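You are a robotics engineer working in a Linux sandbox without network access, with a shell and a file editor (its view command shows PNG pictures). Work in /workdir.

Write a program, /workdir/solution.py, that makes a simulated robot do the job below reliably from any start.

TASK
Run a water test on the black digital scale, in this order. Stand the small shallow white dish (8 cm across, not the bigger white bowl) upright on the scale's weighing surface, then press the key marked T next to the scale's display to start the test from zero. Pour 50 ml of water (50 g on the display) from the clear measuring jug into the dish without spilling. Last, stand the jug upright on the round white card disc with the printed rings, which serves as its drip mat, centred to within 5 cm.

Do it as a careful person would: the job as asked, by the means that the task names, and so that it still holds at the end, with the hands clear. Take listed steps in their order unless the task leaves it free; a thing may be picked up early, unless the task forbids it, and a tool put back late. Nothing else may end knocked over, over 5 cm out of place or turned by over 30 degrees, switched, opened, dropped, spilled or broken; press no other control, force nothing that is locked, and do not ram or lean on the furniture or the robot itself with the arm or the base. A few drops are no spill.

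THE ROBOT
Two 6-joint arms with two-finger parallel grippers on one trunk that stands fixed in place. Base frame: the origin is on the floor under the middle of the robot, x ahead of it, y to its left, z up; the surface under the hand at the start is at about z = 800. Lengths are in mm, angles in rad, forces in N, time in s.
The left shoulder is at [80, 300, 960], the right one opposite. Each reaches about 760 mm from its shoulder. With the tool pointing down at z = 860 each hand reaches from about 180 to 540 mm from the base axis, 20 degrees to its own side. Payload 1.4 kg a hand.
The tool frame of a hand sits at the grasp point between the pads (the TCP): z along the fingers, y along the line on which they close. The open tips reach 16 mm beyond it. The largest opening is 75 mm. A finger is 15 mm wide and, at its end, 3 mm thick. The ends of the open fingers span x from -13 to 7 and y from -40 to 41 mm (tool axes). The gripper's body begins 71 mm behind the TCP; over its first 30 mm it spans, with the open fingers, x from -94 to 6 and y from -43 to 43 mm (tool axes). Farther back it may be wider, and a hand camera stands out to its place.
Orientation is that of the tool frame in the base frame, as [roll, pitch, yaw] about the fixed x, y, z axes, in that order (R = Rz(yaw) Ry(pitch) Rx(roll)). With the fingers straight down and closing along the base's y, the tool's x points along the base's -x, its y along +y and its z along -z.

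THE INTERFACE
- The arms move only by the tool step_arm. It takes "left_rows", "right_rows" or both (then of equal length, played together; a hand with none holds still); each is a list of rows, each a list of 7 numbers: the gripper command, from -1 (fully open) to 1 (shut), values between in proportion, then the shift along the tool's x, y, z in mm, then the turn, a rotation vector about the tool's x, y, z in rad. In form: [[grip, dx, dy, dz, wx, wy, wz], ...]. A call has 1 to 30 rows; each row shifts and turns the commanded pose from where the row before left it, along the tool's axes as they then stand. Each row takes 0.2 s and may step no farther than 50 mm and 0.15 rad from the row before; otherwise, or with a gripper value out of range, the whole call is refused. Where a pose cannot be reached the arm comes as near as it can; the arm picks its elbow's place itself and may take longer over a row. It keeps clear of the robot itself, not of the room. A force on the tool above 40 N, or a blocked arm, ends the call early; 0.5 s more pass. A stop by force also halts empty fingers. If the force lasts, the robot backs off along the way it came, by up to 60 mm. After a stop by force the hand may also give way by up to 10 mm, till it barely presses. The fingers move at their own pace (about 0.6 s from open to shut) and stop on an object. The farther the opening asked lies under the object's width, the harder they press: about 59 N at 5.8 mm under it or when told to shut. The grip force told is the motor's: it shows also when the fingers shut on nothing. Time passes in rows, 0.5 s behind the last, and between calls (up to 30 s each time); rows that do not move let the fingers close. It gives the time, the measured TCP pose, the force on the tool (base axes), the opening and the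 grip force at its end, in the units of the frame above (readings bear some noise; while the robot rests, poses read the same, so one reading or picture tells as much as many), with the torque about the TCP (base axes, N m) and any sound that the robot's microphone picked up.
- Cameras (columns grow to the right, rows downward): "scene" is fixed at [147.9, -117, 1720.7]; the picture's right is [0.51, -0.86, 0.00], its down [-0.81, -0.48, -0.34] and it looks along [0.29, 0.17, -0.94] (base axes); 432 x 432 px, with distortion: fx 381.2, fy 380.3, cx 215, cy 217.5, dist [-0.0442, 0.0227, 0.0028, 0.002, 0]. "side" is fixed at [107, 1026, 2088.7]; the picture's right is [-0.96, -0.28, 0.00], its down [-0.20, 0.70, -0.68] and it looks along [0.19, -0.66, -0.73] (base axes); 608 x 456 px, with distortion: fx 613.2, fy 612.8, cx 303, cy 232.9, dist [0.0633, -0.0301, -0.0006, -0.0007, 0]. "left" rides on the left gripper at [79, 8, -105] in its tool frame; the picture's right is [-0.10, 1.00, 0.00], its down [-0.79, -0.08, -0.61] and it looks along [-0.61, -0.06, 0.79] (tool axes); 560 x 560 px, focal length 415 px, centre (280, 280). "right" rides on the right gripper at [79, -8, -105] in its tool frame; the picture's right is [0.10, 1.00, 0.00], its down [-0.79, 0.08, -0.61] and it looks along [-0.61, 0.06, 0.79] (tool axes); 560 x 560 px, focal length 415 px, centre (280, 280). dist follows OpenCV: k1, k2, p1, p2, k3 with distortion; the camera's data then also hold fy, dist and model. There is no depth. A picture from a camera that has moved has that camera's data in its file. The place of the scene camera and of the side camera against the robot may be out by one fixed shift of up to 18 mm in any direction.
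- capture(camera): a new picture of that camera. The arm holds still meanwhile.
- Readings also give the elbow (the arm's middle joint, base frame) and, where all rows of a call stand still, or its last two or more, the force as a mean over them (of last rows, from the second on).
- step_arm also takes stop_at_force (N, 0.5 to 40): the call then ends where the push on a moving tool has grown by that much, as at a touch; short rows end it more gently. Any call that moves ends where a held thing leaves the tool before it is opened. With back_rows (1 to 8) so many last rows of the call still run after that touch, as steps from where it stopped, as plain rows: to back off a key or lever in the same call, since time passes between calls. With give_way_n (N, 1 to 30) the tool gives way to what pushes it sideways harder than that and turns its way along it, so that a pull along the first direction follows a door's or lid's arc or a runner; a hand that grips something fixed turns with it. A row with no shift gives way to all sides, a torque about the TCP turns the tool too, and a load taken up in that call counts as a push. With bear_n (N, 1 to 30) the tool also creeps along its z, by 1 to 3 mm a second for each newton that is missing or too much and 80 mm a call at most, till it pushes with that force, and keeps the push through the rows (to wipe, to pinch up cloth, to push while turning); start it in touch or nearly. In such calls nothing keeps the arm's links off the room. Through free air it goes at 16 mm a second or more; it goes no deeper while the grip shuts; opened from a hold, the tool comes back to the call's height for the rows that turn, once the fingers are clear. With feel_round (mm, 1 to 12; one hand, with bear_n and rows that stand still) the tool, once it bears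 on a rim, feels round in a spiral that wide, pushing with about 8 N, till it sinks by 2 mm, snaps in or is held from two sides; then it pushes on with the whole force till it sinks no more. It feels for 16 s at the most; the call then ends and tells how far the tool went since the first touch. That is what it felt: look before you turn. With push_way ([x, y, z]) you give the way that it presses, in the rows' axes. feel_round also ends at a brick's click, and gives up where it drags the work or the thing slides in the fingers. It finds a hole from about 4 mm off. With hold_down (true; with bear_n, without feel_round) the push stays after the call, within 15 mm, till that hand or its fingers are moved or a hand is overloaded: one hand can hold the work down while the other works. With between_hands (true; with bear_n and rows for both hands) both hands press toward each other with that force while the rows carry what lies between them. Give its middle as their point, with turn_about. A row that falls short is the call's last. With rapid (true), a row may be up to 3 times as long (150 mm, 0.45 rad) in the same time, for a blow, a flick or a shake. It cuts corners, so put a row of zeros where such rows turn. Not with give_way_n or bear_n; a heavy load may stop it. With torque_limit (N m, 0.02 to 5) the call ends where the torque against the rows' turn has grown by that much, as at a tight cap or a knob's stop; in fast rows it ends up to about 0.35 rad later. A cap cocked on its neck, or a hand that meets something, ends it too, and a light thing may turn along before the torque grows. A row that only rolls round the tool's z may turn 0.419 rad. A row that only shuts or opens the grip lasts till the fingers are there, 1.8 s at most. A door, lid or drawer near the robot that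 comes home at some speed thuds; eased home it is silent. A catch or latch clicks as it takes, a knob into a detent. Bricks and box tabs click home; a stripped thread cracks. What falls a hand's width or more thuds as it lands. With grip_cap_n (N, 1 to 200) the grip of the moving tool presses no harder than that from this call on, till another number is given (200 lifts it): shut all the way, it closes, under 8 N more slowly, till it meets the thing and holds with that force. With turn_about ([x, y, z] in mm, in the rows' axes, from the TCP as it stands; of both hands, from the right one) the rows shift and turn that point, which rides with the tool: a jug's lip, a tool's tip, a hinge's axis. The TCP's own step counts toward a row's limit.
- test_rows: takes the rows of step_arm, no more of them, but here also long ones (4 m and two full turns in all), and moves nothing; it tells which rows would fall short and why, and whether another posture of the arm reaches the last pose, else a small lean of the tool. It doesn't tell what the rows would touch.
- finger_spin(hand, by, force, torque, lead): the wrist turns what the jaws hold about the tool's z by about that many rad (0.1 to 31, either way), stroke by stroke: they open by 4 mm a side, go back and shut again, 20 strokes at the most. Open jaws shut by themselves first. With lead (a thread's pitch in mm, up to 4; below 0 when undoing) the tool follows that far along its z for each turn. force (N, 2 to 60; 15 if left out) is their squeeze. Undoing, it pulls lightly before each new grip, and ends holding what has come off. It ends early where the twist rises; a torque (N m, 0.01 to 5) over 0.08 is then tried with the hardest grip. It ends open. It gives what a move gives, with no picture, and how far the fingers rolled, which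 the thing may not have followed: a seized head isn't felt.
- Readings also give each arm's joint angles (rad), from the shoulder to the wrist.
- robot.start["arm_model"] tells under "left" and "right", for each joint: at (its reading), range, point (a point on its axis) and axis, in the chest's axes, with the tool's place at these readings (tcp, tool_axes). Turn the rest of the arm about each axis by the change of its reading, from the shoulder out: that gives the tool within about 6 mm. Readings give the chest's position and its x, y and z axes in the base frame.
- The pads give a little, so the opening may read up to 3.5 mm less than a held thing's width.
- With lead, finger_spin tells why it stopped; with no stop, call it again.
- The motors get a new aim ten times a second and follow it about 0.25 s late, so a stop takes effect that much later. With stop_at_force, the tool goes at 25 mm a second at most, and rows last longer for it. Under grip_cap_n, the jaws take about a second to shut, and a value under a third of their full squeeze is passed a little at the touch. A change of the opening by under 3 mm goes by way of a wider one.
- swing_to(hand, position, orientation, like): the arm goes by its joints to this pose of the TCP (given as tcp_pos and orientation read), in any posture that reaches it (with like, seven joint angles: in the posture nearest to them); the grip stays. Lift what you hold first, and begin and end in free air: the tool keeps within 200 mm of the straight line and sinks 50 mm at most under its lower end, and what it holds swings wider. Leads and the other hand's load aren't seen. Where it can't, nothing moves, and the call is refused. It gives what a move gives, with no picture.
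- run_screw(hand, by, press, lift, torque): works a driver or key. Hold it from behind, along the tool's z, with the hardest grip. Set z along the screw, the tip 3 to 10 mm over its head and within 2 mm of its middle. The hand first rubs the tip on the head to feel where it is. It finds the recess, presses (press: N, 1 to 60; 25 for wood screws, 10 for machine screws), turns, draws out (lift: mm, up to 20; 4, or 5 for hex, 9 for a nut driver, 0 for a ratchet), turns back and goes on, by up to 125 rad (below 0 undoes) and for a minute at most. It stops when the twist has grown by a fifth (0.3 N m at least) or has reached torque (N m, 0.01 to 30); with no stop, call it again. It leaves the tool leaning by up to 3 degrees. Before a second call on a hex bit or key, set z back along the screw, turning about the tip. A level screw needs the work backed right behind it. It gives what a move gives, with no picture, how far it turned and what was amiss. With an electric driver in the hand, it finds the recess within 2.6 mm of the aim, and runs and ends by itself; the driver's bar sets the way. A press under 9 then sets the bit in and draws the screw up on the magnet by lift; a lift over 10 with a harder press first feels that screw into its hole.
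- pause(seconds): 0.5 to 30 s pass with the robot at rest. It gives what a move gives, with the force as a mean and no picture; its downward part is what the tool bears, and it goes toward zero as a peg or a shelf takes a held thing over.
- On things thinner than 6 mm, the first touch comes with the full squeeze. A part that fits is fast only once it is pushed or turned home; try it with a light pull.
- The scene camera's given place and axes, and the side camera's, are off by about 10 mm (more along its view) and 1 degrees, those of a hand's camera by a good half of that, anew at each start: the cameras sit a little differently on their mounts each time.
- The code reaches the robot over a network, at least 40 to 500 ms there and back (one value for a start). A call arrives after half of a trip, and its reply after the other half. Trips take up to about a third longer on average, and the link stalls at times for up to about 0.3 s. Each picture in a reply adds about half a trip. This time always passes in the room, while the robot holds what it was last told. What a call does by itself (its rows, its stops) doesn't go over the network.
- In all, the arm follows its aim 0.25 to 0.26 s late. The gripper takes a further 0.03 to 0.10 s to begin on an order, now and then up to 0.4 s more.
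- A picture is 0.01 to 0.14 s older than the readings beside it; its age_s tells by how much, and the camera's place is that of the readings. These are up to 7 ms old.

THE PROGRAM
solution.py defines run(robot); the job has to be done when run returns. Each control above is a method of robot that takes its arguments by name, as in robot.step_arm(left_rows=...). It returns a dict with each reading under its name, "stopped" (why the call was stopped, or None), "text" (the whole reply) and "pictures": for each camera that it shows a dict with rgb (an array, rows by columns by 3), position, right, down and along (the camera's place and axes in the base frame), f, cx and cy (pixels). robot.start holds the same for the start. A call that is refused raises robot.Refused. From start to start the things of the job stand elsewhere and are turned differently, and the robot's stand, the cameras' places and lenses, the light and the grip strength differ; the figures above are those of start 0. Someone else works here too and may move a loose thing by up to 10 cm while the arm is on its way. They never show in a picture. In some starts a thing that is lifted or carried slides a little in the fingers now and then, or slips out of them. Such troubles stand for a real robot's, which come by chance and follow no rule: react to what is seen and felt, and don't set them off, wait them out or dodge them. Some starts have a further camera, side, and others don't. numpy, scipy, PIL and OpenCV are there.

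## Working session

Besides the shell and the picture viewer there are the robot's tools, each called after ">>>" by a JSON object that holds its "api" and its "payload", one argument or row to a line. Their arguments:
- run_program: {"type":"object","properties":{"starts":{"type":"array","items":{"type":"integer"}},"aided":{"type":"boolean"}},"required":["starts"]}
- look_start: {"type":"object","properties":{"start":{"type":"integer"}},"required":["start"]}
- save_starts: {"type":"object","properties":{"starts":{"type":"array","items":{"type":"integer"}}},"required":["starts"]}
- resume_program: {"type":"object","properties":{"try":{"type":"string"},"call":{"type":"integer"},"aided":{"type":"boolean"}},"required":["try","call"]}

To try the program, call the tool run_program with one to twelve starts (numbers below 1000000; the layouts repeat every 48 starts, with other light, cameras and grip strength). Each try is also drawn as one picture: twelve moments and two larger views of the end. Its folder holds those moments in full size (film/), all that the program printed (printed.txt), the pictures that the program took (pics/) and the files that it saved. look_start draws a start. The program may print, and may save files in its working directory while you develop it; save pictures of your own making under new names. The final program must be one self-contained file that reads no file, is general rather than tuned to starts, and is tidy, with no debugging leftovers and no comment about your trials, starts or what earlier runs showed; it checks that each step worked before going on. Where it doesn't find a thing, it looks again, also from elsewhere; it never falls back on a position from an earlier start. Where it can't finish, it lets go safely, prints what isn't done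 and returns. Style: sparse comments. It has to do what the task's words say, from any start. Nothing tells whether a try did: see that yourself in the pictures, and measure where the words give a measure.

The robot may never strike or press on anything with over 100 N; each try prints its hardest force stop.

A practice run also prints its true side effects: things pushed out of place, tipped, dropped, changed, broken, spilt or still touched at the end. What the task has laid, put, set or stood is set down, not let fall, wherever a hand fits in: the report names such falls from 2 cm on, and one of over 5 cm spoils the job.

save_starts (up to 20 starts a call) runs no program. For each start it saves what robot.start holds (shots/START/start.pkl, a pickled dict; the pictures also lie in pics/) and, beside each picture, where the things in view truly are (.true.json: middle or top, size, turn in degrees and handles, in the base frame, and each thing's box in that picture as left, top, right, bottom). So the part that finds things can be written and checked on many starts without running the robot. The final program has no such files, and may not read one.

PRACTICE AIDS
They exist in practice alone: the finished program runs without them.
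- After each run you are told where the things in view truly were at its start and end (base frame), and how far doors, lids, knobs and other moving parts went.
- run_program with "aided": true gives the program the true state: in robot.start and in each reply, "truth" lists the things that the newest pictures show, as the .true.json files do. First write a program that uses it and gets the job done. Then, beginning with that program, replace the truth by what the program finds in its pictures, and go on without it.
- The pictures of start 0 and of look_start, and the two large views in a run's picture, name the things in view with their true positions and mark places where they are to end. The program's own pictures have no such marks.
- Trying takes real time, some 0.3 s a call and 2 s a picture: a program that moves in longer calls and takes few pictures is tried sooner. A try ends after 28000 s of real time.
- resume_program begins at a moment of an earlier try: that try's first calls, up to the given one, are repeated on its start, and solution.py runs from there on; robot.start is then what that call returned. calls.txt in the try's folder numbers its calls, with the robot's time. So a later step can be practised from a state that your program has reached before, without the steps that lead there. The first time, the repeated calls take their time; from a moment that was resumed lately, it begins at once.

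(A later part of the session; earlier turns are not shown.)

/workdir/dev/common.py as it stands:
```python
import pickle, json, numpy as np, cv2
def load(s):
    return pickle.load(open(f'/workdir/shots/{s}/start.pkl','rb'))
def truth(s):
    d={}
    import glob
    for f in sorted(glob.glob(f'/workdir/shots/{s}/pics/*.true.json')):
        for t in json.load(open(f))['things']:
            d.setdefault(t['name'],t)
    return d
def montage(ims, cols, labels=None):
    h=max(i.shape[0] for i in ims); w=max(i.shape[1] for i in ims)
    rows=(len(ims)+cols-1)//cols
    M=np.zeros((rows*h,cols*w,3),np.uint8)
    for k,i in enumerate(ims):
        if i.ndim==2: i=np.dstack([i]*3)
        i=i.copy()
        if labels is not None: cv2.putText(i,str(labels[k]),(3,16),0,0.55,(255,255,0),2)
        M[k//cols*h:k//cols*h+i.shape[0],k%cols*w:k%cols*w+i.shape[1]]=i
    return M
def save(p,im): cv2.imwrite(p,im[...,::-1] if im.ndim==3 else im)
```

View /tmp/m.png

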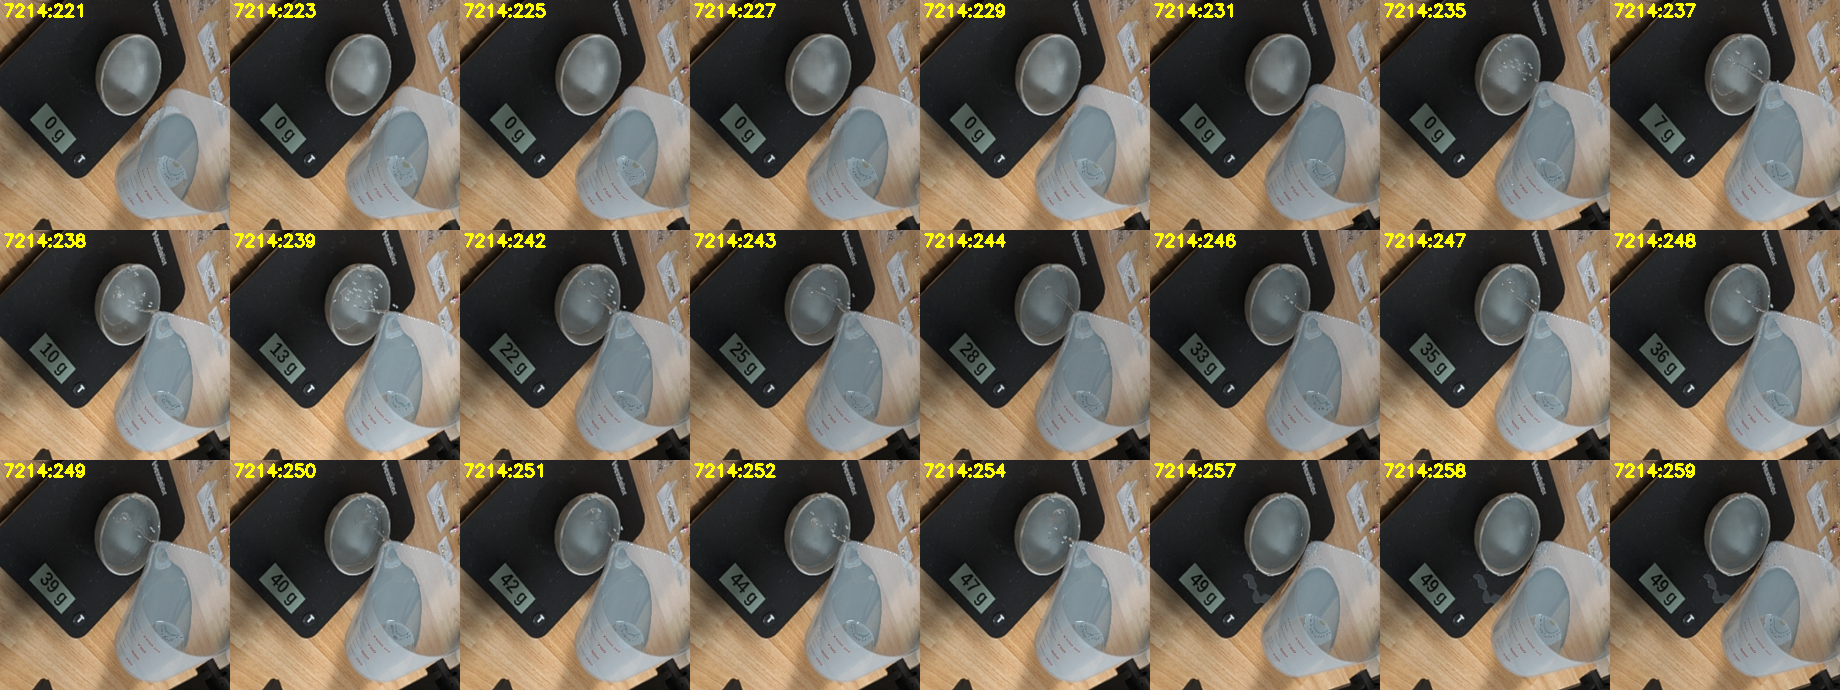

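```bash
cd /workdir && cat dev/parts/g_job.py
```

```text
# ---------------------------------------------------------------- the job

TARGET = 50  # g
HANDLE_GRIPS = {hand: shift(Jug.HANDLE, 3 * side, 84) @ pointing(-90 * side, 14) for hand, side in SIDE.items()}
TILTS = np.array([0, 15, 30, 42, 52, 62])
GRAMS_A_DEGREE = 20
STEPS = {"prepare": "finding the things", "place_dish": "standing the dish on the scale", "tare": "pressing T",
         "pour": "pouring 50 g", "stand_jug": "standing the jug on its mat", "review": "the final check"}


def draining_time(head, grams):
    """Seconds till so many grams have run out. `head` grams stand above the lip, which acts as a weir."""
    return 63 * (max(head - grams, 0.01) ** -0.5 - max(head, 1) ** -0.5) if grams > 0 else 0.0


def likely_head(guess, readings, period):
    """Corrects a guess of the head by the flow, the more so the longer the readings span."""
    if len(readings) < 2:
        return guess
    times = period * np.arange(len(readings))
    rate, spread = max(np.polyfit(times, readings, 1)[0], 0), len(times) * np.var(times)
    measured = 10 * rate ** (2 / 3) - (readings[-1] - readings[0]) / 2
    return guess + (measured - guess) * spread / (spread + 0.1)


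class Job(Worker):
    def __init__(self, robot):
        super().__init__(robot)
        self.display = self.watcher = self.pourer = self.dish_goal = None
        self.grams, self.dry_tilt, self.cycles, self.poor_eyes = 0, 40, [], []
        self.steps = list(STEPS)

    def draw_out(self, arm):
        """Leaves the start pose. Out to the left stand tall things: the hand slides in past them, or if it
        starts beyond them, steps aside and rises over their tops."""
        start, height = arm.aim, 1040
        x, y, z = origin(start)
        if arm is self.left and arm.joints[0] > 5:
            if norm((origin(start) - arm.shoulder)[:2]) > 400:
                start, height = shift(y=30) @ start, 1130
            else:
                start = shift(max(260 - x, 0), arm.shoulder[Y] - y) @ start
        arm.line(*[arm.raised(start, level) for level in np.linspace(z, height, 8)])
        arm.follow(arm.sweep(arm.aim, forward(arm.shoulder, PARK)))

    def prepare(self):
        for arm in self.arms.values():
            self.draw_out(arm)
        for thing in self.survey(calibrate=True):
            self.locate(self.nearest(thing), thing, 3)
            self.park(self.nearest(thing))

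    # dish

    def pouring_pose(self, centre, azimuth, beyond, tilt):
        """The jug as low as is safe. From 40 degrees of tilt on, its lip is `beyond` the dish's centre."""
        back = 55 * max(1 - tilt / 40, 0) - beyond
        pose = shift(*centre) @ turn(Z, azimuth + 180) @ shift(back) @ turn(Y, -tilt) @ shift(*-Jug.LIP)
        belly = apply(pose, Jug.BELLY)
        off_scale = np.maximum(self.scale.outline(apply(inv(self.scale.pose), belly)), 0)
        off_dish = np.maximum(self.dish.outline(belly - centre), 0)
        floor = centre[Z] + np.maximum(np.maximum(14 - off_scale, Dish.height + 17 - off_dish), 0)
        return shift(z=np.max(floor - belly[..., Z], -1)) @ pose

    def plan_pour(self, arm, centre):
        """The best way to pour into a dish at `centre`, and its rating. A thin stream bends back under the lip."""
        across, short = grid(np.arange(30, 61, 2.5), range(0, 21, 4))
        azimuth, grip = heading(centre - arm.shoulder) - SIDE[arm.hand] * across, HANDLE_GRIPS[arm.hand]
        tools = np.stack([self.pouring_pose(centre, azimuth, 14 - short, tilt) @ grip for tilt in TILTS[2:]])
        strain = np.maximum(arm.sag(tools[1], self.jug, grip) - SAFE_SAG, 0)
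        rating = 1.5 * np.minimum(arm.room(tools).min(0), 7) - short / 2 - strain + across / 30
        choice = np.argmax(rating)
        return (centre, azimuth[choice], 14 - short[choice]), rating[choice]

    def plan_dish(self):
        """The arm that is to pour, and a place as near the pan's middle as it can pour."""
        spots = apply(self.scale.pose @ shift(*Scale.PAN), grid(*[range(-18, 19, 6)] * 2, [0]).T)
        middle = apply(self.scale.pose, Scale.PAN)

        def rating(plan):
            arm, spot = plan
            return self.plan_pour(arm, spot)[1] - norm(spot - middle) / 5 + 12 * (arm is self.nearest(self.disc))

        return max(itertools.product(self.arms.values(), spots), key=rating)

    def dish_in_place(self, tolerance):
        """Near the pan's middle, and within the pouring arm's reach while that is needed."""
        dish = origin(self.dish.pose)
        if not self.pourer or norm(dish - apply(self.scale.pose, Scale.PAN)) > tolerance:
            return False
        here, there = (self.plan_pour(self.pourer, place)[1] for place in (dish, self.dish_goal))
        return self.grams > 0 or norm(dish - self.dish_goal) < 15 or here > there - 1

    def dish_landing(self):
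        """Dish pose at its goal, leaning back on its foot no more than the arm's reach demands."""
        arm, spot = self.left, self.dish_goal
        yaw, lean = grid(range(-15, 16, 15), range(0, 33, 2))
        poses = shift(*spot) @ turn(Z, heading(spot - arm.shoulder) + yaw)
        poses = poses @ shift(-Dish.foot) @ turn(Y, -lean) @ shift(Dish.foot)
        return poses[np.argmax(10 * np.minimum(arm.room(shift(z=22) @ poses @ arm.grip), 2) - lean - np.abs(yaw) / 15)]

    def place_dish(self):
        arm = self.left
        self.park(self.right)
        for _ in range(3):
            self.locate(arm, self.dish)
            if self.dish_in_place(35):
                self.dish_goal = origin(self.dish.pose)
                return
            dish = origin(self.dish.pose)
            down, yaw = grid(range(Dish.WALL, 45, -6), range(-60, 61, 15))
            grips = shift(-38, 0, 25) @ pointing(0, down, 90)
            poses = self.dish.pose @ turn(Z, heading(dish - arm.shoulder) + yaw - facing(self.dish.pose))
            choice = best(self.rate_grip(arm, self.dish, poses, grips) + down / 2 - np.abs(yaw) / 20, "take the dish")
            self.dish.pose = poses[choice]
            self.pourer, self.dish_goal = self.plan_dish()
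            self.grasp(arm, self.dish, grips[choice], arm)
            arm.grip = grips[0]  # the pads turn the dish until its wall lies flat between them
            self.carry(arm, shift(z=18) @ self.dish_landing())
            arm.settle(2, 2)
            self.measure_grip(arm, arm.look())
            self.set_down(arm, self.dish_landing())
        raise Failure("the dish does not stay on the pan")

    # display

    def watch(self, arm, *others):
        """Points a hand's camera at the display, the dish and any other points; checks that both have stayed."""
        self.watcher, arm.opening = arm, FULL_GAP
        window = apply(self.scale.pose, Scale.WINDOW[::4, 0])
        points = np.vstack([window, apply(self.dish.pose, Dish.RIM[::8, 0]), *others])
        poses, rating = self.viewpoints(arm, points, 330 if others else 260, self.things)
        eyes = origin(poses @ arm.mount)
        sight = eyes - window.mean(0)
        rating += np.minimum(sight[:, Z] / norm(sight, axis=1) ** 2 * 4000, 10)
        for eye in self.poor_eyes:
            rating -= 2 * (norm(eyes - eye, axis=1) < 60)
        pixels = arm.view.lens(apply(inv(poses @ arm.mount), window))
        rating[np.any((pixels < 20) | (pixels > [540, 200]), (1, 2))] -= 20
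        self.travel_to_best(arm, poses, rating, "watch the display")
        view = arm.look()
        self.display, score = self.scale.search([view], origin(self.scale.pose), (16, 16), self.resting)
        if score < self.scale.least:
            self.spot(self.scale, self.inspect(arm, self.scale, 3))
            self.back_to_dish(view, "the display is hidden or has moved")
        self.check_dish(view)

    def check_dish(self, view):
        if not self.spot(self.dish, [view], 40) or not self.dish_in_place(44):
            self.back_to_dish(view, "the dish is no longer where it was put")

    def back_to_dish(self, view, reason):
        self.poor_eyes.append(origin(view.camera))
        again = ["place_dish"] if self.grams else ["place_dish", "tare"]
        self.steps = again + [step for step in self.steps if step not in again]
        raise Failure(reason)

    def weigh(self, low=0, high=999):
        for _ in range(4):
            view = self.watcher.look(0)
            self.display = self.scale.refine([view], self.display, self.scale.slides, [(0.7, 0.3)])[0]
            grams = self.scale.read(view, self.display)
            if grams is not None and low <= grams <= high:
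                return grams
        self.poor_eyes.append(origin(view.camera))
        raise Failure("the display cannot be read")

    def weigh_thrice(self):
        return sorted(self.weigh() for _ in range(3))[1]

    def tare(self):
        arm = self.left
        self.watch(arm)
        for depth in (9, 12, 15):
            self.scale.pose = self.display
            key = apply(self.scale.pose, Scale.KEY)
            azimuth, down = grid(heading(key - arm.shoulder) + np.arange(-30, 31, 10), range(70, 35, -8))
            touches = shift(*key) @ pointing(azimuth, down) @ shift(z=-TIP)
            arm.opening = 0
            rating = merit(arm.room(shift(z=60) @ touches), self.clearance(arm, touches, [self.scale]))
            touch = touches[best(rating + down / 8, "reach the T key")]
            self.travel(arm, shift(z=60) @ touch)
            arm.line(shift(z=9) @ touch, pace=12)
            arm.settle()
            for height in range(3, -depth - 1, -3):
                arm.line(shift(z=height) @ touch)
                if "click" in arm.reply["text"]:
                    break
            arm.line(shift(z=60) @ touch, pace=15)
            self.watch(arm)
            if self.weigh_thrice() == 0:
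                return
        raise Failure("the display does not go to zero")

    # jug

    def resting_places(self, arm):
        """Jug poses on free wood from which an arm can take the handle, with their ratings."""
        side, grip = SIDE[arm.hand], HANDLE_GRIPS[arm.hand]
        x, y, yaw = grid(range(400, 681, 20), range(60, 421, 20), range(50, 111, 15))
        spots = shift(x, y * side, TABLE)
        spots = spots @ turn(Z, heading(origin(spots) - arm.shoulder) + yaw * side)
        spots = spots[(x > self.bench.front + 75) & (arm.room(spots @ grip) > 2)]
        gaps = self.bench.distance(apply(spots, self.jug.hull() * [1, 1, 0]), [self.jug]).min(1)
        spots, gaps = spots[gaps > 10], gaps[gaps > 10]
        detour = norm(origin(spots) - origin(self.scale.pose), axis=1)
        return spots, self.rate_grip(arm, self.jug, spots, grip) + np.minimum(gaps, 30) / 5 - detour / 60

    def shift_jug(self, arm, spots, rating):
        """Carries the jug by its rim to the best of the spots, or turns it part of the way."""
        start = self.jug.pose
        rating = rating - norm(origin(spots) - origin(start), axis=1) / 40
        spots, rating = (values[np.argsort(-rating)[:80]] for values in (spots, rating))
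        around, side, down = grid([*range(45, 140, 15), *range(-135, -40, 15)], (90, -90), (80, 70, 60, 50))
        grips = turn(Z, around) @ shift(Jug.radius - 2, 0, 128) @ pointing(side, down)
        taking = self.rate_grip(arm, self.jug, start, grips) + down / 10 - 10 * (down < 60)
        grips, taking = grips[taking > -np.inf], taking[taking > -np.inf]
        best(taking, "take the jug by its rim")
        yaw = facing(start)
        for share in (1, 0.6, 0.3):
            turns = np.add.outer([0, 360, -360], wrap(facing(spots) - yaw)).ravel() * share
            goals = shift(*np.tile(origin(spots), (3, 1)).T) @ turn(Z, yaw + turns)
            total = np.tile(rating, 3)[:, None] + taking - np.abs(turns)[:, None] / 40
            for part in np.linspace(0, 1, 7):
                way = shift(*(origin(start) + (origin(goals) - origin(start)) * part + [0, 0, 25]).T)
                total[arm.room((way @ turn(Z, yaw + turns * part))[:, None] @ grips) < 3] = -np.inf
            total[np.abs(turns) > 178] = -np.inf
            order = np.argsort(-total, axis=None)[:300]
            goal, grip = np.unravel_index(order, total.shape)
            total = total[goal, grip] + self.rate_grip(arm, self.jug, goals[goal], grips[grip])
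            if total.max() > -np.inf:
                break
        choice = best(total, "move the jug")
        self.grasp(arm, self.jug, grips[grip[choice]], self.other(arm))
        self.set_down(arm, goals[goal[choice]])

    def take_jug(self, arm):
        """Takes the jug by its handle, first standing it where that can be done."""
        self.withdraw()
        grip, places = HANDLE_GRIPS[arm.hand], self.resting_places(arm)
        for _ in range(5):
            nearest = self.nearest(self.jug)
            self.park(self.other(nearest))
            self.locate(nearest, self.jug, 2)
            if nearest is arm and self.rate_grip(arm, self.jug, self.jug.pose, grip) > 9:
                return self.grasp(arm, self.jug, grip, self.other(arm))
            self.shift_jug(nearest, *places)
        raise Failure("the jug's handle stays out of reach")

    def pour(self):
        arm, watcher = self.pourer, self.other(self.pourer)

        def tip(*tilts):
            arm.follow([self.pouring_pose(*way, tilt) @ arm.grip for tilt in tilts])

        self.take_jug(arm)
        way = self.plan_pour(arm, origin(self.dish.pose))[0]
        poses = [self.pouring_pose(*way, tilt) for tilt in TILTS]
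        arm.planned = list(np.array([*straight([self.jug.pose, poses[0]], 60, 20), *poses]) @ arm.grip)
        self.watch(watcher, apply(poses[3], self.jug.hull()[12::2]))
        arm.planned = []
        self.carry(arm, shift(z=10) @ self.pouring_pose(*way, 33))
        self.check_dish(watcher.look(0))
        self.measure_grip(arm, watcher.view)
        way = self.plan_pour(arm, origin(self.dish.pose))[0]
        arm.line(self.pouring_pose(*way, 39) @ arm.grip, pace=4)
        arm.settle(2, 2)
        self.confirm(watcher, self.dish, self.dish.pose, 8)
        self.measure_grip(arm, watcher.view)
        try:
            self.grams = self.weigh(0, self.grams + 60)
            for _ in range(3):
                if self.grams < TARGET - 2:
                    self.dose(tip)
                    arm.hold(8)
                    self.grams = self.weigh_thrice()
        finally:
            if arm.weight == self.jug.weight:
                tip(*np.linspace(self.dry_tilt - 3, 36, 5))

    def dose(self, tip):
        """Keeps a steady stream going, since a trickle scatters, and tips the jug back in time."""
        arm, tilt, start = self.pourer, self.dry_tilt, self.grams
        pace = 1.0 if start < 25 else 0.5
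        tip(tilt - 2, tilt - 1, tilt)
        while self.grams < start + 2:
            tilt, clock = tilt + pace, arm.reply["clock"]
            if tilt > TILTS[-1] + 4:
                raise Failure("no water reaches the dish")
            tip(tilt)
            self.cycles.append(arm.reply["clock"] - clock)
            self.grams = self.weigh(start - 2, start + 40)
        period = max(0.6 * (np.median(self.cycles) - 0.7), 0.1)  # s from picture to picture
        lag, needed = 0.7 + period, 1 + int(np.ceil(0.8 / period))
        drained, readings = self.grams + 22 * pace, [self.grams]  # what this tilt would pour in the end
        for _ in range(300):
            self.dry_tilt, missing = tilt - 3, TARGET - self.grams
            head = likely_head(drained - self.grams, readings, period)
            wait = draining_time(head, missing) - lag
            if wait < period:
                return tip(*[tilt] * round(max(wait, 0) / 0.2), tilt - 3, tilt - 6)
            wanted = min(missing + 24, 50)
            while wanted > missing + 8 and draining_time(wanted + 12, missing) < lag + 1 + max(period, 0.5):
                wanted -= 1
            if len(readings) >= needed and head < wanted - 7 and tilt < TILTS[-1] + 4:
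                tilt += (wanted - head) / GRAMS_A_DEGREE
                tip(tilt)
                drained, readings = self.grams + wanted, []
            self.grams = self.weigh(self.grams - 2, self.grams + 40)
            readings = readings[2 - 2 * needed:] + [self.grams]
        raise Failure("the jug gives no more water")

    def disc_places(self, arm):
        """Jug poses on the disc that can be reached with the handle held, with their ratings."""
        disc, grip = origin(self.disc.pose), HANDLE_GRIPS[arm.hand]
        off, yaw = grid((0, -7, 7, -14, 14, -21, 21, -30), SIDE[arm.hand] * np.arange(40, 151, 10))
        spots = shift(*disc) @ turn(Z, heading(disc - arm.shoulder)) @ shift(off, 0, self.disc.height)
        spots = spots @ turn(Z, yaw) @ shift(-4)
        gaps = self.bench.distance(apply(spots, self.jug.hull()), [self.jug, self.disc]).min(1)
        turns = np.abs(wrap(facing(spots) - facing(self.jug.pose)))
        return spots, self.rate_grip(arm, self.jug, spots, grip) + np.minimum(gaps, 12) - np.abs(off) / 1.2 - turns / 40

    def stand_jug(self):
        arm = self.nearest(self.disc)
        if not arm.held:
            self.take_jug(arm)
        self.park(self.other(arm))
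        spots, rating = self.disc_places(arm)
        self.set_down(arm, spots[best(rating, "stand the jug on the disc")])
        views = self.locate(arm, self.jug, 2)
        if not self.glimpse_disc(views) and not self.glimpse_disc(self.inspect(arm, self.jug, 4)):
            self.survey()
        if norm((apply(self.jug.pose, [(0, 0, 0), (15, 0, 0)]) - origin(self.disc.pose))[:, :2], axis=1).max() > 42:
            raise Failure("the jug is not on the disc")

    def glimpse_disc(self, views):
        pose, score = max(map(self.disc.glimpse, views), key=lambda match: match[1])
        if score > 0.42 and norm(origin(pose) - origin(self.disc.pose)) > 25:
            self.disc.pose = pose
        return score > 0.42

    def review(self):
        self.withdraw()
        self.watch(self.left)
        self.grams = self.weigh_thrice()

    def let_go(self):
        """Sets down whatever a hand still holds and opens it."""
        for arm in self.arms.values():
            arm.planned = []
        for arm in self.arms.values():
            if not arm.held:
                continue
            if arm.gap < 1.5 or not arm.lifted:
                self.release(arm)
            else:
                self.park(self.other(arm))
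                self.set_down(arm, arm.taken_from)

    def work(self):
        self.let_go()
        while self.steps:
            getattr(self, self.steps[0])()
            self.steps.pop(0)

    def withdraw(self):
        self.let_go()
        for arm in self.arms.values():
            self.park(arm)


def run(robot):
    job = Job(robot)
    for stage, tries in ((job.work, 10), (job.withdraw, 3)):
        for _ in range(tries):
            try:
                stage()
                break
            except Exception as trouble:
                print(trouble)
    if abs(job.grams - TARGET) > 4 and "pour" not in job.steps:
        job.steps.append("pour")
    print(f"the display shows {job.grams} g")
    print("not done: " + ", ".join(STEPS[step] for step in job.steps) if job.steps else "done")
```

```bash
cd /workdir && python3 - <<'E'
import sys,glob; sys.path.insert(0,'dev')
from common import *
fs=sorted(glob.glob('runs/075_start7214/pics/*.png'),key=lambda f:int(f.split('/')[-1].split('_')[0]))
sel=[f for f in fs if 249<=int(f.split('/')[-1].split('_')[0])<=260]
print(sel)
ims=[cv2.resize(cv2.imread(f)[...,::-1][60:300,140:380],(480,480),interpolation=cv2.INTER_CUBIC) for f in sel[-8:]]
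save('/tmp/m.png',montage(ims,4,[f.split('/')[-1] for f in sel[-8:]]))
E
sed -n '250,262p' runs/075_start7214/calls.txt | cut -c1-220
```

```text
['runs/075_start7214/pics/249_left.png', 'runs/075_start7214/pics/250_left.png', 'runs/075_start7214/pics/251_left.png', 'runs/075_start7214/pics/252_left.png', 'runs/075_start7214/pics/253_left.png', 'runs/075_start7214/pics/254_left.png', 'runs/075_start7214/pics/257_left.png', 'runs/075_start7214/pics/258_left.png', 'runs/075_start7214/pics/259_left.png']
```

View /tmp/m.png

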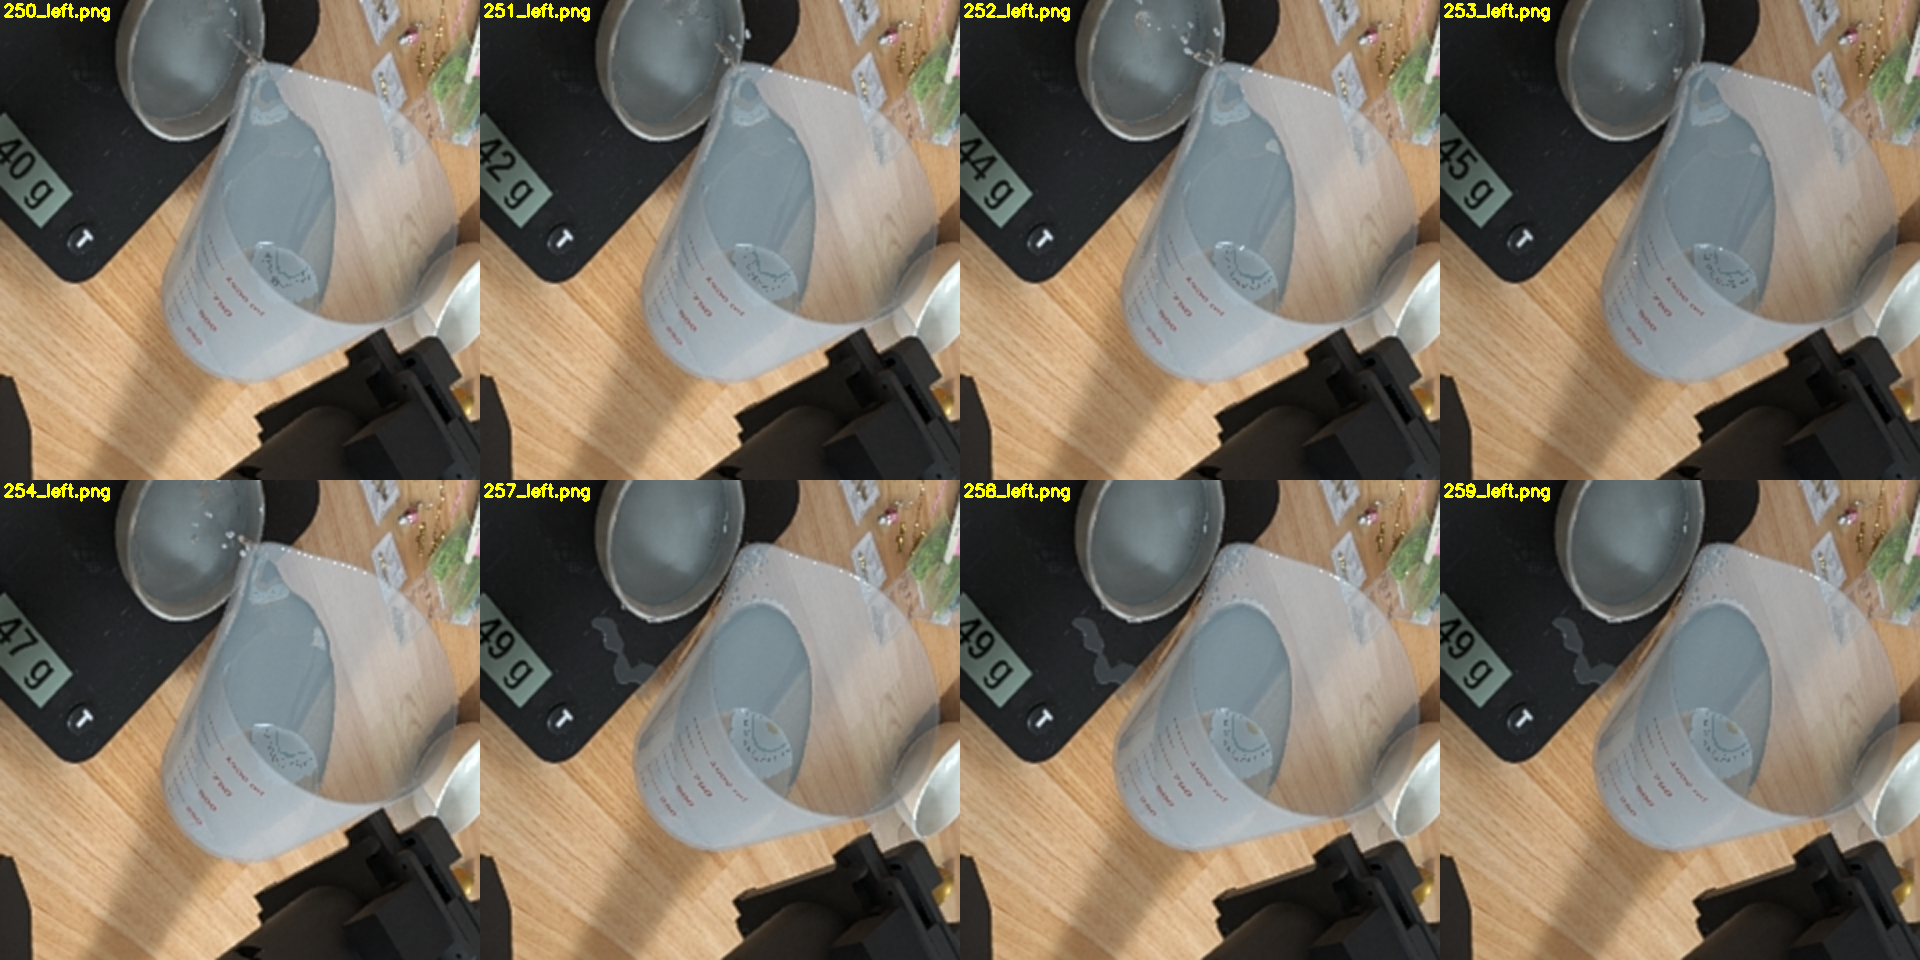

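>>> {"api": "run_program", "payload": {
  "starts": [8042,8091,8140,8189]
}}

```text
start 8042: the program ran to its end; ended at 350 s after 248 calls; force stops 0; side effects: none; picture: runs/077_start8042/film.png
truly, at the start (base frame, mm): dip dish middle [381.0, 201.0, 815.0], turned 13.0 degrees; kitchen scale pan top [658.0, 40.0, 818.0], turned -90.0 degrees; kitchen scale tare button middle [554.0, -15.0, 819.0], slid to -0.0 (shut 0.0, open 2.0); measuring jug middle [450.0, -161.0, 872.0], turned 46.0 degrees; braiding disc middle [624.0, -144.0, 801.0], turned -156.0 degrees; spray bottle middle [405.0, 525.0, 935.0], turned -180.0 degrees; gift box lid middle [645.0, 255.0, 824.0], turned -86.0 degrees; gift box middle [645.0, 255.0, 815.0], turned -86.0 degrees; sponge middle [515.0, 525.0, 816.0]; spray bottle trigger middle [442.0, 525.0, 1025.0], turned to -0.0 degrees (shut 0.0, open 20.0); silver bangle middle [645.0, 430.0, 804.0], turned -90.0 degrees; resin pendant middle [713.0, 373.0, 803.0], turned -30.0 degrees; copper wire reel middle [740.0, 285.0, 810.0], turned -90.0 degrees; silver ring middle [715.0, 430.0, 803.0], turned -90.0 degrees; kitchen scale middle [640.0, 40.0, 809.0], turned -90.0 degrees; steel bench block middle [645.0, -570.0, 810.0], turned -85.0 degrees
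truly, at the end (base frame, mm): dip dish middle [655.0, 40.0, 833.0], turned -11.0 degrees; kitchen scale pan top [658.0, 40.0, 818.0], turned -90.0 degrees; kitchen scale tare button middle [554.0, -15.0, 819.0], slid to -0.0 (shut 0.0, open 2.0); measuring jug middle [619.0, -151.0, 874.0], turned -111.0 degrees; braiding disc middle [624.0, -144.0, 801.0], turned -156.0 degrees; spray bottle trigger middle [442.0, 525.0, 1025.0], turned to -0.0 degrees (shut 0.0, open 20.0); spray bottle middle [405.0, 525.0, 935.0], turned -180.0 degrees
truly, parts that move: kitchen scale tare button slides from 0 (shut) to 2 (open) mm: -0 at the start, -0 to 0.9 on the way, -0 at the end; spray bottle trigger turns from 0 (shut) to 20 (open) degrees: -0 at the start, -0 to -0 on the way, -0 at the end; tweezer leg turns from 0 (shut) to 8 (open) degrees: -0 at the start, -0 to -0 on the way, -0 at the end; head pin bag zip turns from 0 (shut) to 80 (open) degrees: -0 at the start, -0 to -0 on the way, -0 at the end; amber bracelet first link turns from 0 (shut) to 100 (open) degrees: -0 at the start, -0 to -0 on the way, -0 at the end; amber bracelet second link turns from 0 (shut) to 100 (open) degrees: -0 at the start, -0 to -0 on the way, -0 at the end; dark bracelet last link turns from 0 (shut) to 100 (open) degrees: -0 at the start, -0 to -0 on the way, -0 at the end; earring hook turns from 0 (shut) to 80 (open) degrees: 0 at the start, 0 to 0 on the way, 0 at the end
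the display shows 50 g
done

start 8091: the program ran to its end; ended at 327 s after 243 calls; force stops 0; side effects: none; picture: runs/077_start8091/film.png
truly, at the start (base frame, mm): dip dish middle [382.0, 256.0, 815.0], turned -41.0 degrees; kitchen scale pan top [558.0, 90.0, 818.0], turned -90.0 degrees; kitchen scale tare button middle [454.0, 35.0, 819.0], slid to -0.0 (shut 0.0, open 2.0); measuring jug middle [307.0, -162.0, 872.0], turned -68.0 degrees; braiding disc middle [569.0, -202.0, 801.0], turned 146.0 degrees; gift box lid middle [545.0, 305.0, 824.0], turned -86.0 degrees; gift box middle [545.0, 305.0, 815.0], turned -86.0 degrees; silver bangle middle [545.0, 480.0, 804.0], turned -90.0 degrees; copper wire reel middle [640.0, 335.0, 810.0], turned -90.0 degrees; resin pendant middle [613.0, 423.0, 803.0], turned -30.0 degrees; kitchen scale middle [540.0, 90.0, 809.0], turned -90.0 degrees; steel bench block middle [545.0, -520.0, 810.0], turned -85.0 degrees; sponge middle [415.0, 575.0, 816.0]; spray bottle middle [305.0, 575.0, 935.0], turned -180.0 degrees; silver ring middle [615.0, 480.0, 803.0], turned -90.0 degrees; bead bowl middle [695.0, -360.0, 826.0], turned -90.0 degrees
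truly, at the end (base frame, mm): dip dish middle [559.0, 89.0, 833.0], turned -60.0 degrees; kitchen scale pan top [558.0, 90.0, 818.0], turned -90.0 degrees; kitchen scale tare button middle [454.0, 35.0, 819.0], slid to -0.0 (shut 0.0, open 2.0); measuring jug middle [567.0, -214.0, 874.0], turned -99.0 degrees; braiding disc middle [569.0, -202.0, 801.0], turned 146.0 degrees; spray bottle trigger middle [342.0, 575.0, 1025.0], turned to -0.0 degrees (shut 0.0, open 20.0); spray bottle middle [305.0, 575.0, 935.0], turned -180.0 degrees; gift box lid middle [545.0, 305.0, 824.0], turned -86.0 degrees; sponge middle [415.0, 575.0, 816.0]
truly, parts that move: kitchen scale tare button slides from 0 (shut) to 2 (open) mm: -0 at the start, -0 to 1.3 on the way, -0 at the end; spray bottle trigger turns from 0 (shut) to 20 (open) degrees: -0 at the start, -0 to -0 on the way, -0 at the end; tweezer leg turns from 0 (shut) to 8 (open) degrees: -0 at the start, -0 to -0 on the way, -0 at the end; head pin bag zip turns from 0 (shut) to 80 (open) degrees: -0 at the start, -0 to -0 on the way, -0 at the end; eye pin bag zip turns from 0 (shut) to 80 (open) degrees: -0 at the start, -0 to -0 on the way, -0 at the end; dark bracelet last link turns from 0 (shut) to 100 (open) degrees: -0 at the start, -0 to -0 on the way, -0 at the end; green bag zip turns from 0 (shut) to 80 (open) degrees: -0 at the start, -0 to -0 on the way, -0 at the end; amber bracelet first link turns from 0 (shut) to 100 (open) degrees: -0 at the start, -0 to -0 on the way, -0 at the end
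the display shows 49 g
done

start 8140: the program ran to its end; ended at 475 s after 239 calls; force stops 0; side effects: none; picture: runs/077_start8140/film.png
truly, at the start (base frame, mm): dip dish middle [392.0, 215.0, 815.0], turned -169.0 degrees; kitchen scale pan top [658.0, 40.0, 818.0], turned -90.0 degrees; kitchen scale tare button middle [554.0, -15.0, 819.0], slid to -0.0 (shut 0.0, open 2.0); measuring jug middle [409.0, -244.0, 872.0], turned 93.0 degrees; braiding disc middle [688.0, -152.0, 801.0], turned 8.0 degrees; spray bottle middle [405.0, 525.0, 935.0], turned -180.0 degrees; gift box lid middle [645.0, 255.0, 824.0], turned -86.0 degrees; gift box middle [645.0, 255.0, 815.0], turned -86.0 degrees; sponge middle [515.0, 525.0, 816.0]; spray bottle trigger middle [442.0, 525.0, 1025.0], turned to -0.0 degrees (shut 0.0, open 20.0); silver bangle middle [645.0, 430.0, 804.0], turned -90.0 degrees; steel bench block middle [645.0, -570.0, 810.0], turned -85.0 degrees; bead bowl middle [795.0, -410.0, 826.0], turned -90.0 degrees; eye pin middle [793.0, -204.0, 801.0], turned -87.0 degrees; resin pendant middle [713.0, 373.0, 803.0], turned -30.0 degrees; eye pin bag middle [818.0, -208.0, 801.0], turned -90.0 degrees
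truly, at the end (base frame, mm): dip dish middle [649.0, 44.0, 833.0], turned 180.0 degrees; kitchen scale pan top [658.0, 40.0, 818.0], turned -90.0 degrees; kitchen scale tare button middle [554.0, -15.0, 819.0], slid to -0.0 (shut 0.0, open 2.0); measuring jug middle [679.0, -158.0, 874.0], turned -115.0 degrees; braiding disc middle [688.0, -152.0, 801.0], turned 8.0 degrees; spray bottle trigger middle [442.0, 525.0, 1025.0], turned to -0.0 degrees (shut 0.0, open 20.0); spray bottle middle [405.0, 525.0, 935.0], turned -180.0 degrees
truly, parts that move: kitchen scale tare button slides from 0 (shut) to 2 (open) mm: -0 at the start, -0 to 1 on the way, -0 at the end; spray bottle trigger turns from 0 (shut) to 20 (open) degrees: -0 at the start, -0 to -0 on the way, -0 at the end; eye pin bag zip turns from 0 (shut) to 80 (open) degrees: -0 at the start, -0 to -0 on the way, -0 at the end; tweezer leg turns from 0 (shut) to 8 (open) degrees: -0 at the start, -0 to -0 on the way, -0 at the end; head pin bag zip turns from 0 (shut) to 80 (open) degrees: -0 at the start, -0 to -0 on the way, -0 at the end; amber bracelet first link turns from 0 (shut) to 100 (open) degrees: -0 at the start, -0 to -0 on the way, -0 at the end; amber bracelet second link turns from 0 (shut) to 100 (open) degrees: -0 at the start, -0 to -0 on the way, -0 at the end; dark bracelet last link turns from 0 (shut) to 100 (open) degrees: -0 at the start, -0 to -0 on the way, -0 at the end
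the display shows 53 g
done

start 8189: the program ran to its end; ended at 376 s after 240 calls; force stops 0; side effects: none; picture: runs/077_start8189/film.png
truly, at the start (base frame, mm): dip dish middle [433.0, 126.0, 815.0], turned 14.0 degrees; kitchen scale pan top [658.0, 40.0, 818.0], turned -90.0 degrees; kitchen scale tare button middle [554.0, -15.0, 819.0], slid to -0.0 (shut 0.0, open 2.0); measuring jug middle [394.0, -308.0, 872.0], turned -112.0 degrees; braiding disc middle [664.0, -215.0, 801.0], turned 123.0 degrees; spray bottle middle [405.0, 525.0, 935.0], turned -180.0 degrees; gift box lid middle [645.0, 255.0, 824.0], turned -86.0 degrees; gift box middle [645.0, 255.0, 815.0], turned -86.0 degrees; sponge middle [515.0, 525.0, 816.0]; spray bottle trigger middle [442.0, 525.0, 1025.0], turned to -0.0 degrees (shut 0.0, open 20.0); silver bangle middle [645.0, 430.0, 804.0], turned -90.0 degrees; steel bench block middle [645.0, -570.0, 810.0], turned -85.0 degrees; eye pin middle [789.0, -194.0, 801.0], turned -90.0 degrees; eye pin middle [791.0, -198.0, 801.0], turned -88.0 degrees; eye pin middle [793.0, -204.0, 801.0], turned -87.0 degrees; bead bowl middle [795.0, -410.0, 826.0], turned -90.0 degrees
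truly, at the end (base frame, mm): dip dish middle [660.0, 42.0, 833.0], turned -1.0 degrees; kitchen scale pan top [658.0, 40.0, 818.0], turned -90.0 degrees; kitchen scale tare button middle [554.0, -15.0, 819.0], slid to -0.0 (shut 0.0, open 2.0); measuring jug middle [658.0, -223.0, 874.0], turned -111.0 degrees; braiding disc middle [664.0, -215.0, 801.0], turned 123.0 degrees; spray bottle trigger middle [442.0, 525.0, 1025.0], turned to -0.0 degrees (shut 0.0, open 20.0); spray bottle middle [405.0, 525.0, 935.0], turned -180.0 degrees
truly, parts that move: kitchen scale tare button slides from 0 (shut) to 2 (open) mm: -0 at the start, -0 to 1.4 on the way, -0 at the end; spray bottle trigger turns from 0 (shut) to 20 (open) degrees: -0 at the start, -0 to -0 on the way, -0 at the end; eye pin bag zip turns from 0 (shut) to 80 (open) degrees: -0 at the start, -0 to -0 on the way, -0 at the end; tweezer leg turns from 0 (shut) to 8 (open) degrees: -0 at the start, -0 to -0 on the way, -0 at the end; amber bracelet first link turns from 0 (shut) to 100 (open) degrees: -0 at the start, -0 to -0 on the way, -0 at the end; amber bracelet second link turns from 0 (shut) to 100 (open) degrees: -0 at the start, -0 to -0 on the way, -0 at the end; dark bracelet last link turns from 0 (shut) to 100 (open) degrees: -0 at the start, -0 to -0 on the way, -0 at the end; green bag zip turns from 0 (shut) to 80 (open) degrees: -0 at the start, -0 to -0 on the way, -0 at the end
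the display shows 51 g
done
```

>>> {"api": "run_program", "payload": {
  "starts": [8238,8287,8337,8386]
}}

```text
start 8238: the program ran to its end; ended at 308 s after 234 calls; force stops 0; side effects: none; picture: runs/078_start8238/film.png
truly, at the start (base frame, mm): dip dish middle [424.0, 242.0, 815.0], turned 180.0 degrees; kitchen scale pan top [608.0, 90.0, 818.0], turned -90.0 degrees; kitchen scale tare button middle [504.0, 35.0, 819.0], slid to -0.0 (shut 0.0, open 2.0); measuring jug middle [381.0, -129.0, 872.0], turned -54.0 degrees; braiding disc middle [650.0, -165.0, 801.0], turned -158.0 degrees; gift box lid middle [595.0, 305.0, 824.0], turned -86.0 degrees; gift box middle [595.0, 305.0, 815.0], turned -86.0 degrees; silver bangle middle [595.0, 480.0, 804.0], turned -90.0 degrees; spray bottle middle [355.0, 575.0, 935.0], turned -180.0 degrees; kitchen scale middle [590.0, 90.0, 809.0], turned -90.0 degrees; sponge middle [465.0, 575.0, 816.0]; resin pendant middle [663.0, 423.0, 803.0], turned -30.0 degrees; copper wire reel middle [690.0, 335.0, 810.0], turned -90.0 degrees; steel bench block middle [595.0, -520.0, 810.0], turned -85.0 degrees; spray bottle trigger middle [392.0, 575.0, 1025.0], turned to -0.0 degrees (shut 0.0, open 20.0); silver ring middle [665.0, 480.0, 803.0], turned -90.0 degrees
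truly, at the end (base frame, mm): dip dish middle [610.0, 90.0, 833.0], turned 168.0 degrees; kitchen scale pan top [608.0, 90.0, 818.0], turned -90.0 degrees; kitchen scale tare button middle [504.0, 35.0, 819.0], slid to -0.0 (shut 0.0, open 2.0); measuring jug middle [645.0, -172.0, 874.0], turned -106.0 degrees; braiding disc middle [650.0, -165.0, 801.0], turned -158.0 degrees; spray bottle trigger middle [392.0, 575.0, 1025.0], turned to -0.0 degrees (shut 0.0, open 20.0); spray bottle middle [355.0, 575.0, 935.0], turned -180.0 degrees
truly, parts that move: kitchen scale tare button slides from 0 (shut) to 2 (open) mm: -0 at the start, -0 to 2 on the way, -0 at the end; spray bottle trigger turns from 0 (shut) to 20 (open) degrees: -0 at the start, -0 to -0 on the way, -0 at the end; tweezer leg turns from 0 (shut) to 8 (open) degrees: -0 at the start, -0 to -0 on the way, -0 at the end; eye pin bag zip turns from 0 (shut) to 80 (open) degrees: -0 at the start, -0 to -0 on the way, -0 at the end; dark bracelet last link turns from 0 (shut) to 100 (open) degrees: -0 at the start, -0 to -0 on the way, -0 at the end; dark bracelet second link turns from 0 (shut) to 100 (open) degrees: 0 at the start, 0 to 0 on the way, 0 at the end; green bag zip turns from 0 (shut) to 80 (open) degrees: -0 at the start, -0 to -0 on the way, -0 at the end; head pin bag zip turns from 0 (shut) to 80 (open) degrees: -0 at the start, -0 to -0 on the way, -0 at the end
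the display shows 48 g
done

start 8287: the program ran to its end; ended at 294 s after 230 calls; force stops 0; side effects: none; picture: runs/078_start8287/film.png
truly, at the start (base frame, mm): dip dish middle [504.0, 344.0, 815.0], turned 149.0 degrees; kitchen scale pan top [658.0, 90.0, 818.0], turned -90.0 degrees; kitchen scale tare button middle [554.0, 35.0, 819.0], slid to -0.0 (shut 0.0, open 2.0); measuring jug middle [488.0, -116.0, 872.0], turned -103.0 degrees; braiding disc middle [691.0, -223.0, 801.0], turned -153.0 degrees; spray bottle middle [405.0, 575.0, 935.0], turned -180.0 degrees; spray bottle trigger middle [442.0, 575.0, 1025.0], turned to -0.0 degrees (shut 0.0, open 20.0); sponge middle [515.0, 575.0, 816.0]; steel bench block middle [645.0, -520.0, 810.0], turned -85.0 degrees; copper blank middle [715.0, -525.0, 801.0], turned -90.0 degrees; chasing hammer middle [373.0, -747.0, 812.0], turned 88.0 degrees; order card middle [485.0, -685.0, 800.0], turned -87.0 degrees; bead bowl middle [795.0, -360.0, 826.0], turned -90.0 degrees; leather tag middle [762.0, -474.0, 801.0], turned -96.0 degrees; rubber stamp middle [640.0, -630.0, 839.0], turned -10.0 degrees; silver bangle middle [645.0, 480.0, 804.0], turned -90.0 degrees
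truly, at the end (base frame, mm): dip dish middle [639.0, 86.0, 833.0], turned 123.0 degrees; kitchen scale pan top [658.0, 90.0, 818.0], turned -90.0 degrees; kitchen scale tare button middle [554.0, 35.0, 819.0], slid to -0.0 (shut 0.0, open 2.0); measuring jug middle [685.0, -233.0, 874.0], turned -113.0 degrees; braiding disc middle [691.0, -223.0, 801.0], turned -153.0 degrees; spray bottle trigger middle [442.0, 575.0, 1025.0], turned to -0.0 degrees (shut 0.0, open 20.0); spray bottle middle [405.0, 575.0, 935.0], turned -180.0 degrees
truly, parts that move: kitchen scale tare button slides from 0 (shut) to 2 (open) mm: -0 at the start, -0 to 1 on the way, -0 at the end; spray bottle trigger turns from 0 (shut) to 20 (open) degrees: -0 at the start, -0 to -0 on the way, -0 at the end; tweezer leg turns from 0 (shut) to 8 (open) degrees: -0 at the start, -0 to -0 on the way, -0 at the end; amber bracelet second link turns from 0 (shut) to 100 (open) degrees: -0 at the start, -0 to -0 on the way, -0 at the end; head pin bag zip turns from 0 (shut) to 80 (open) degrees: -0 at the start, -0 to -0 on the way, -0 at the end; amber bracelet first link turns from 0 (shut) to 100 (open) degrees: -0 at the start, -0 to -0 on the way, -0 at the end; dark bracelet last link turns from 0 (shut) to 100 (open) degrees: -0 at the start, -0 to -0 on the way, -0 at the end; eye pin bag zip turns from 0 (shut) to 80 (open) degrees: -0 at the start, -0 to -0 on the way, -0 at the end
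the display shows 51 g
done

start 8337: the program ran to its end; ended at 329 s after 217 calls; force stops 0; side effects: none; picture: runs/078_start8337/film.png
truly, at the start (base frame, mm): dip dish middle [490.0, 344.0, 815.0], turned -10.0 degrees; kitchen scale pan top [608.0, 140.0, 818.0], turned -90.0 degrees; kitchen scale tare button middle [504.0, 85.0, 819.0], slid to -0.0 (shut 0.0, open 2.0); measuring jug middle [381.0, -92.0, 872.0], turned -62.0 degrees; braiding disc middle [530.0, -214.0, 801.0], turned -3.0 degrees; spray bottle middle [355.0, 625.0, 935.0], turned -180.0 degrees; spray bottle trigger middle [392.0, 625.0, 1025.0], turned to -0.0 degrees (shut 0.0, open 20.0); steel bench block middle [595.0, -470.0, 810.0], turned -85.0 degrees; sponge middle [465.0, 625.0, 816.0]; copper blank middle [665.0, -475.0, 801.0], turned -90.0 degrees; rubber stamp middle [590.0, -580.0, 839.0], turned -10.0 degrees; order card middle [435.0, -635.0, 800.0], turned -87.0 degrees; leather tag middle [712.0, -424.0, 801.0], turned -96.0 degrees; bead bowl middle [745.0, -310.0, 826.0], turned -90.0 degrees; chasing hammer middle [323.0, -697.0, 812.0], turned 88.0 degrees; silver bangle middle [595.0, 530.0, 804.0], turned -90.0 degrees
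truly, at the end (base frame, mm): dip dish middle [586.0, 137.0, 833.0], turned -34.0 degrees; kitchen scale pan top [608.0, 140.0, 818.0], turned -90.0 degrees; kitchen scale tare button middle [504.0, 85.0, 819.0], slid to -0.0 (shut 0.0, open 2.0); measuring jug middle [529.0, -221.0, 874.0], turned -108.0 degrees; braiding disc middle [530.0, -214.0, 801.0], turned -3.0 degrees; spray bottle trigger middle [392.0, 625.0, 1025.0], turned to -0.0 degrees (shut 0.0, open 20.0); spray bottle middle [355.0, 625.0, 935.0], turned -180.0 degrees
truly, parts that move: kitchen scale tare button slides from 0 (shut) to 2 (open) mm: -0 at the start, -0 to 2 on the way, -0 at the end; spray bottle trigger turns from 0 (shut) to 20 (open) degrees: -0 at the start, -0 to -0 on the way, -0 at the end; tweezer leg turns from 0 (shut) to 8 (open) degrees: -0 at the start, -0 to -0 on the way, -0 at the end; eye pin bag zip turns from 0 (shut) to 80 (open) degrees: -0 at the start, -0 to -0 on the way, -0 at the end; head pin bag zip turns from 0 (shut) to 80 (open) degrees: -0 at the start, -0 to -0 on the way, -0 at the end; amber bracelet first link turns from 0 (shut) to 100 (open) degrees: -0 at the start, -0 to -0 on the way, -0 at the end; dark bracelet last link turns from 0 (shut) to 100 (open) degrees: -0 at the start, -0 to -0 on the way, -0 at the end; green bag zip turns from 0 (shut) to 80 (open) degrees: -0 at the start, -0 to -0 on the way, -0 at the end
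the display shows 51 g
done

start 8386: the program ran to its end; ended at 395 s after 228 calls; force stops 0; side effects: none; picture: runs/078_start8386/film.png
truly, at the start (base frame, mm): dip dish middle [459.0, 309.0, 815.0], turned 117.0 degrees; kitchen scale pan top [658.0, 40.0, 818.0], turned -90.0 degrees; kitchen scale tare button middle [554.0, -15.0, 819.0], slid to -0.0 (shut 0.0, open 2.0); measuring jug middle [410.0, -161.0, 872.0], turned 32.0 degrees; braiding disc middle [595.0, -328.0, 801.0], turned -138.0 degrees; spray bottle middle [405.0, 525.0, 935.0], turned -180.0 degrees; spray bottle trigger middle [442.0, 525.0, 1025.0], turned to -0.0 degrees (shut 0.0, open 20.0); sponge middle [515.0, 525.0, 816.0]; steel bench block middle [645.0, -570.0, 810.0], turned -85.0 degrees; bead bowl middle [795.0, -410.0, 826.0], turned -90.0 degrees; copper blank middle [715.0, -575.0, 801.0], turned -90.0 degrees; kitchen scale middle [640.0, 40.0, 809.0], turned -90.0 degrees; silver bangle middle [645.0, 430.0, 804.0], turned -90.0 degrees; leather tag middle [762.0, -524.0, 801.0], turned -96.0 degrees; crimp bead packet middle [795.0, -146.0, 802.0], turned -90.0 degrees; eye pin bag middle [818.0, -208.0, 801.0], turned -90.0 degrees
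truly, at the end (base frame, mm): dip dish middle [651.0, 42.0, 833.0], turned 80.0 degrees; kitchen scale pan top [658.0, 40.0, 818.0], turned -90.0 degrees; kitchen scale tare button middle [554.0, -15.0, 819.0], slid to -0.0 (shut 0.0, open 2.0); measuring jug middle [589.0, -335.0, 874.0], turned -113.0 degrees; braiding disc middle [595.0, -328.0, 801.0], turned -138.0 degrees; spray bottle trigger middle [442.0, 525.0, 1025.0], turned to -0.0 degrees (shut 0.0, open 20.0); spray bottle middle [405.0, 525.0, 935.0], turned -180.0 degrees
truly, parts that move: kitchen scale tare button slides from 0 (shut) to 2 (open) mm: -0 at the start, -0 to 1.2 on the way, -0 at the end; spray bottle trigger turns from 0 (shut) to 20 (open) degrees: -0 at the start, -0 to -0 on the way, -0 at the end; tweezer leg turns from 0 (shut) to 8 (open) degrees: -0 at the start, -0 to -0 on the way, -0 at the end; amber bracelet first link turns from 0 (shut) to 100 (open) degrees: -0 at the start, -0 to -0 on the way, -0 at the end; amber bracelet second link turns from 0 (shut) to 100 (open) degrees: -0 at the start, -0 to -0 on the way, -0 at the end; dark bracelet last link turns from 0 (shut) to 100 (open) degrees: -0 at the start, -0 to -0 on the way, -0 at the end
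the dish is not where it was
the display shows 50 g
done
```

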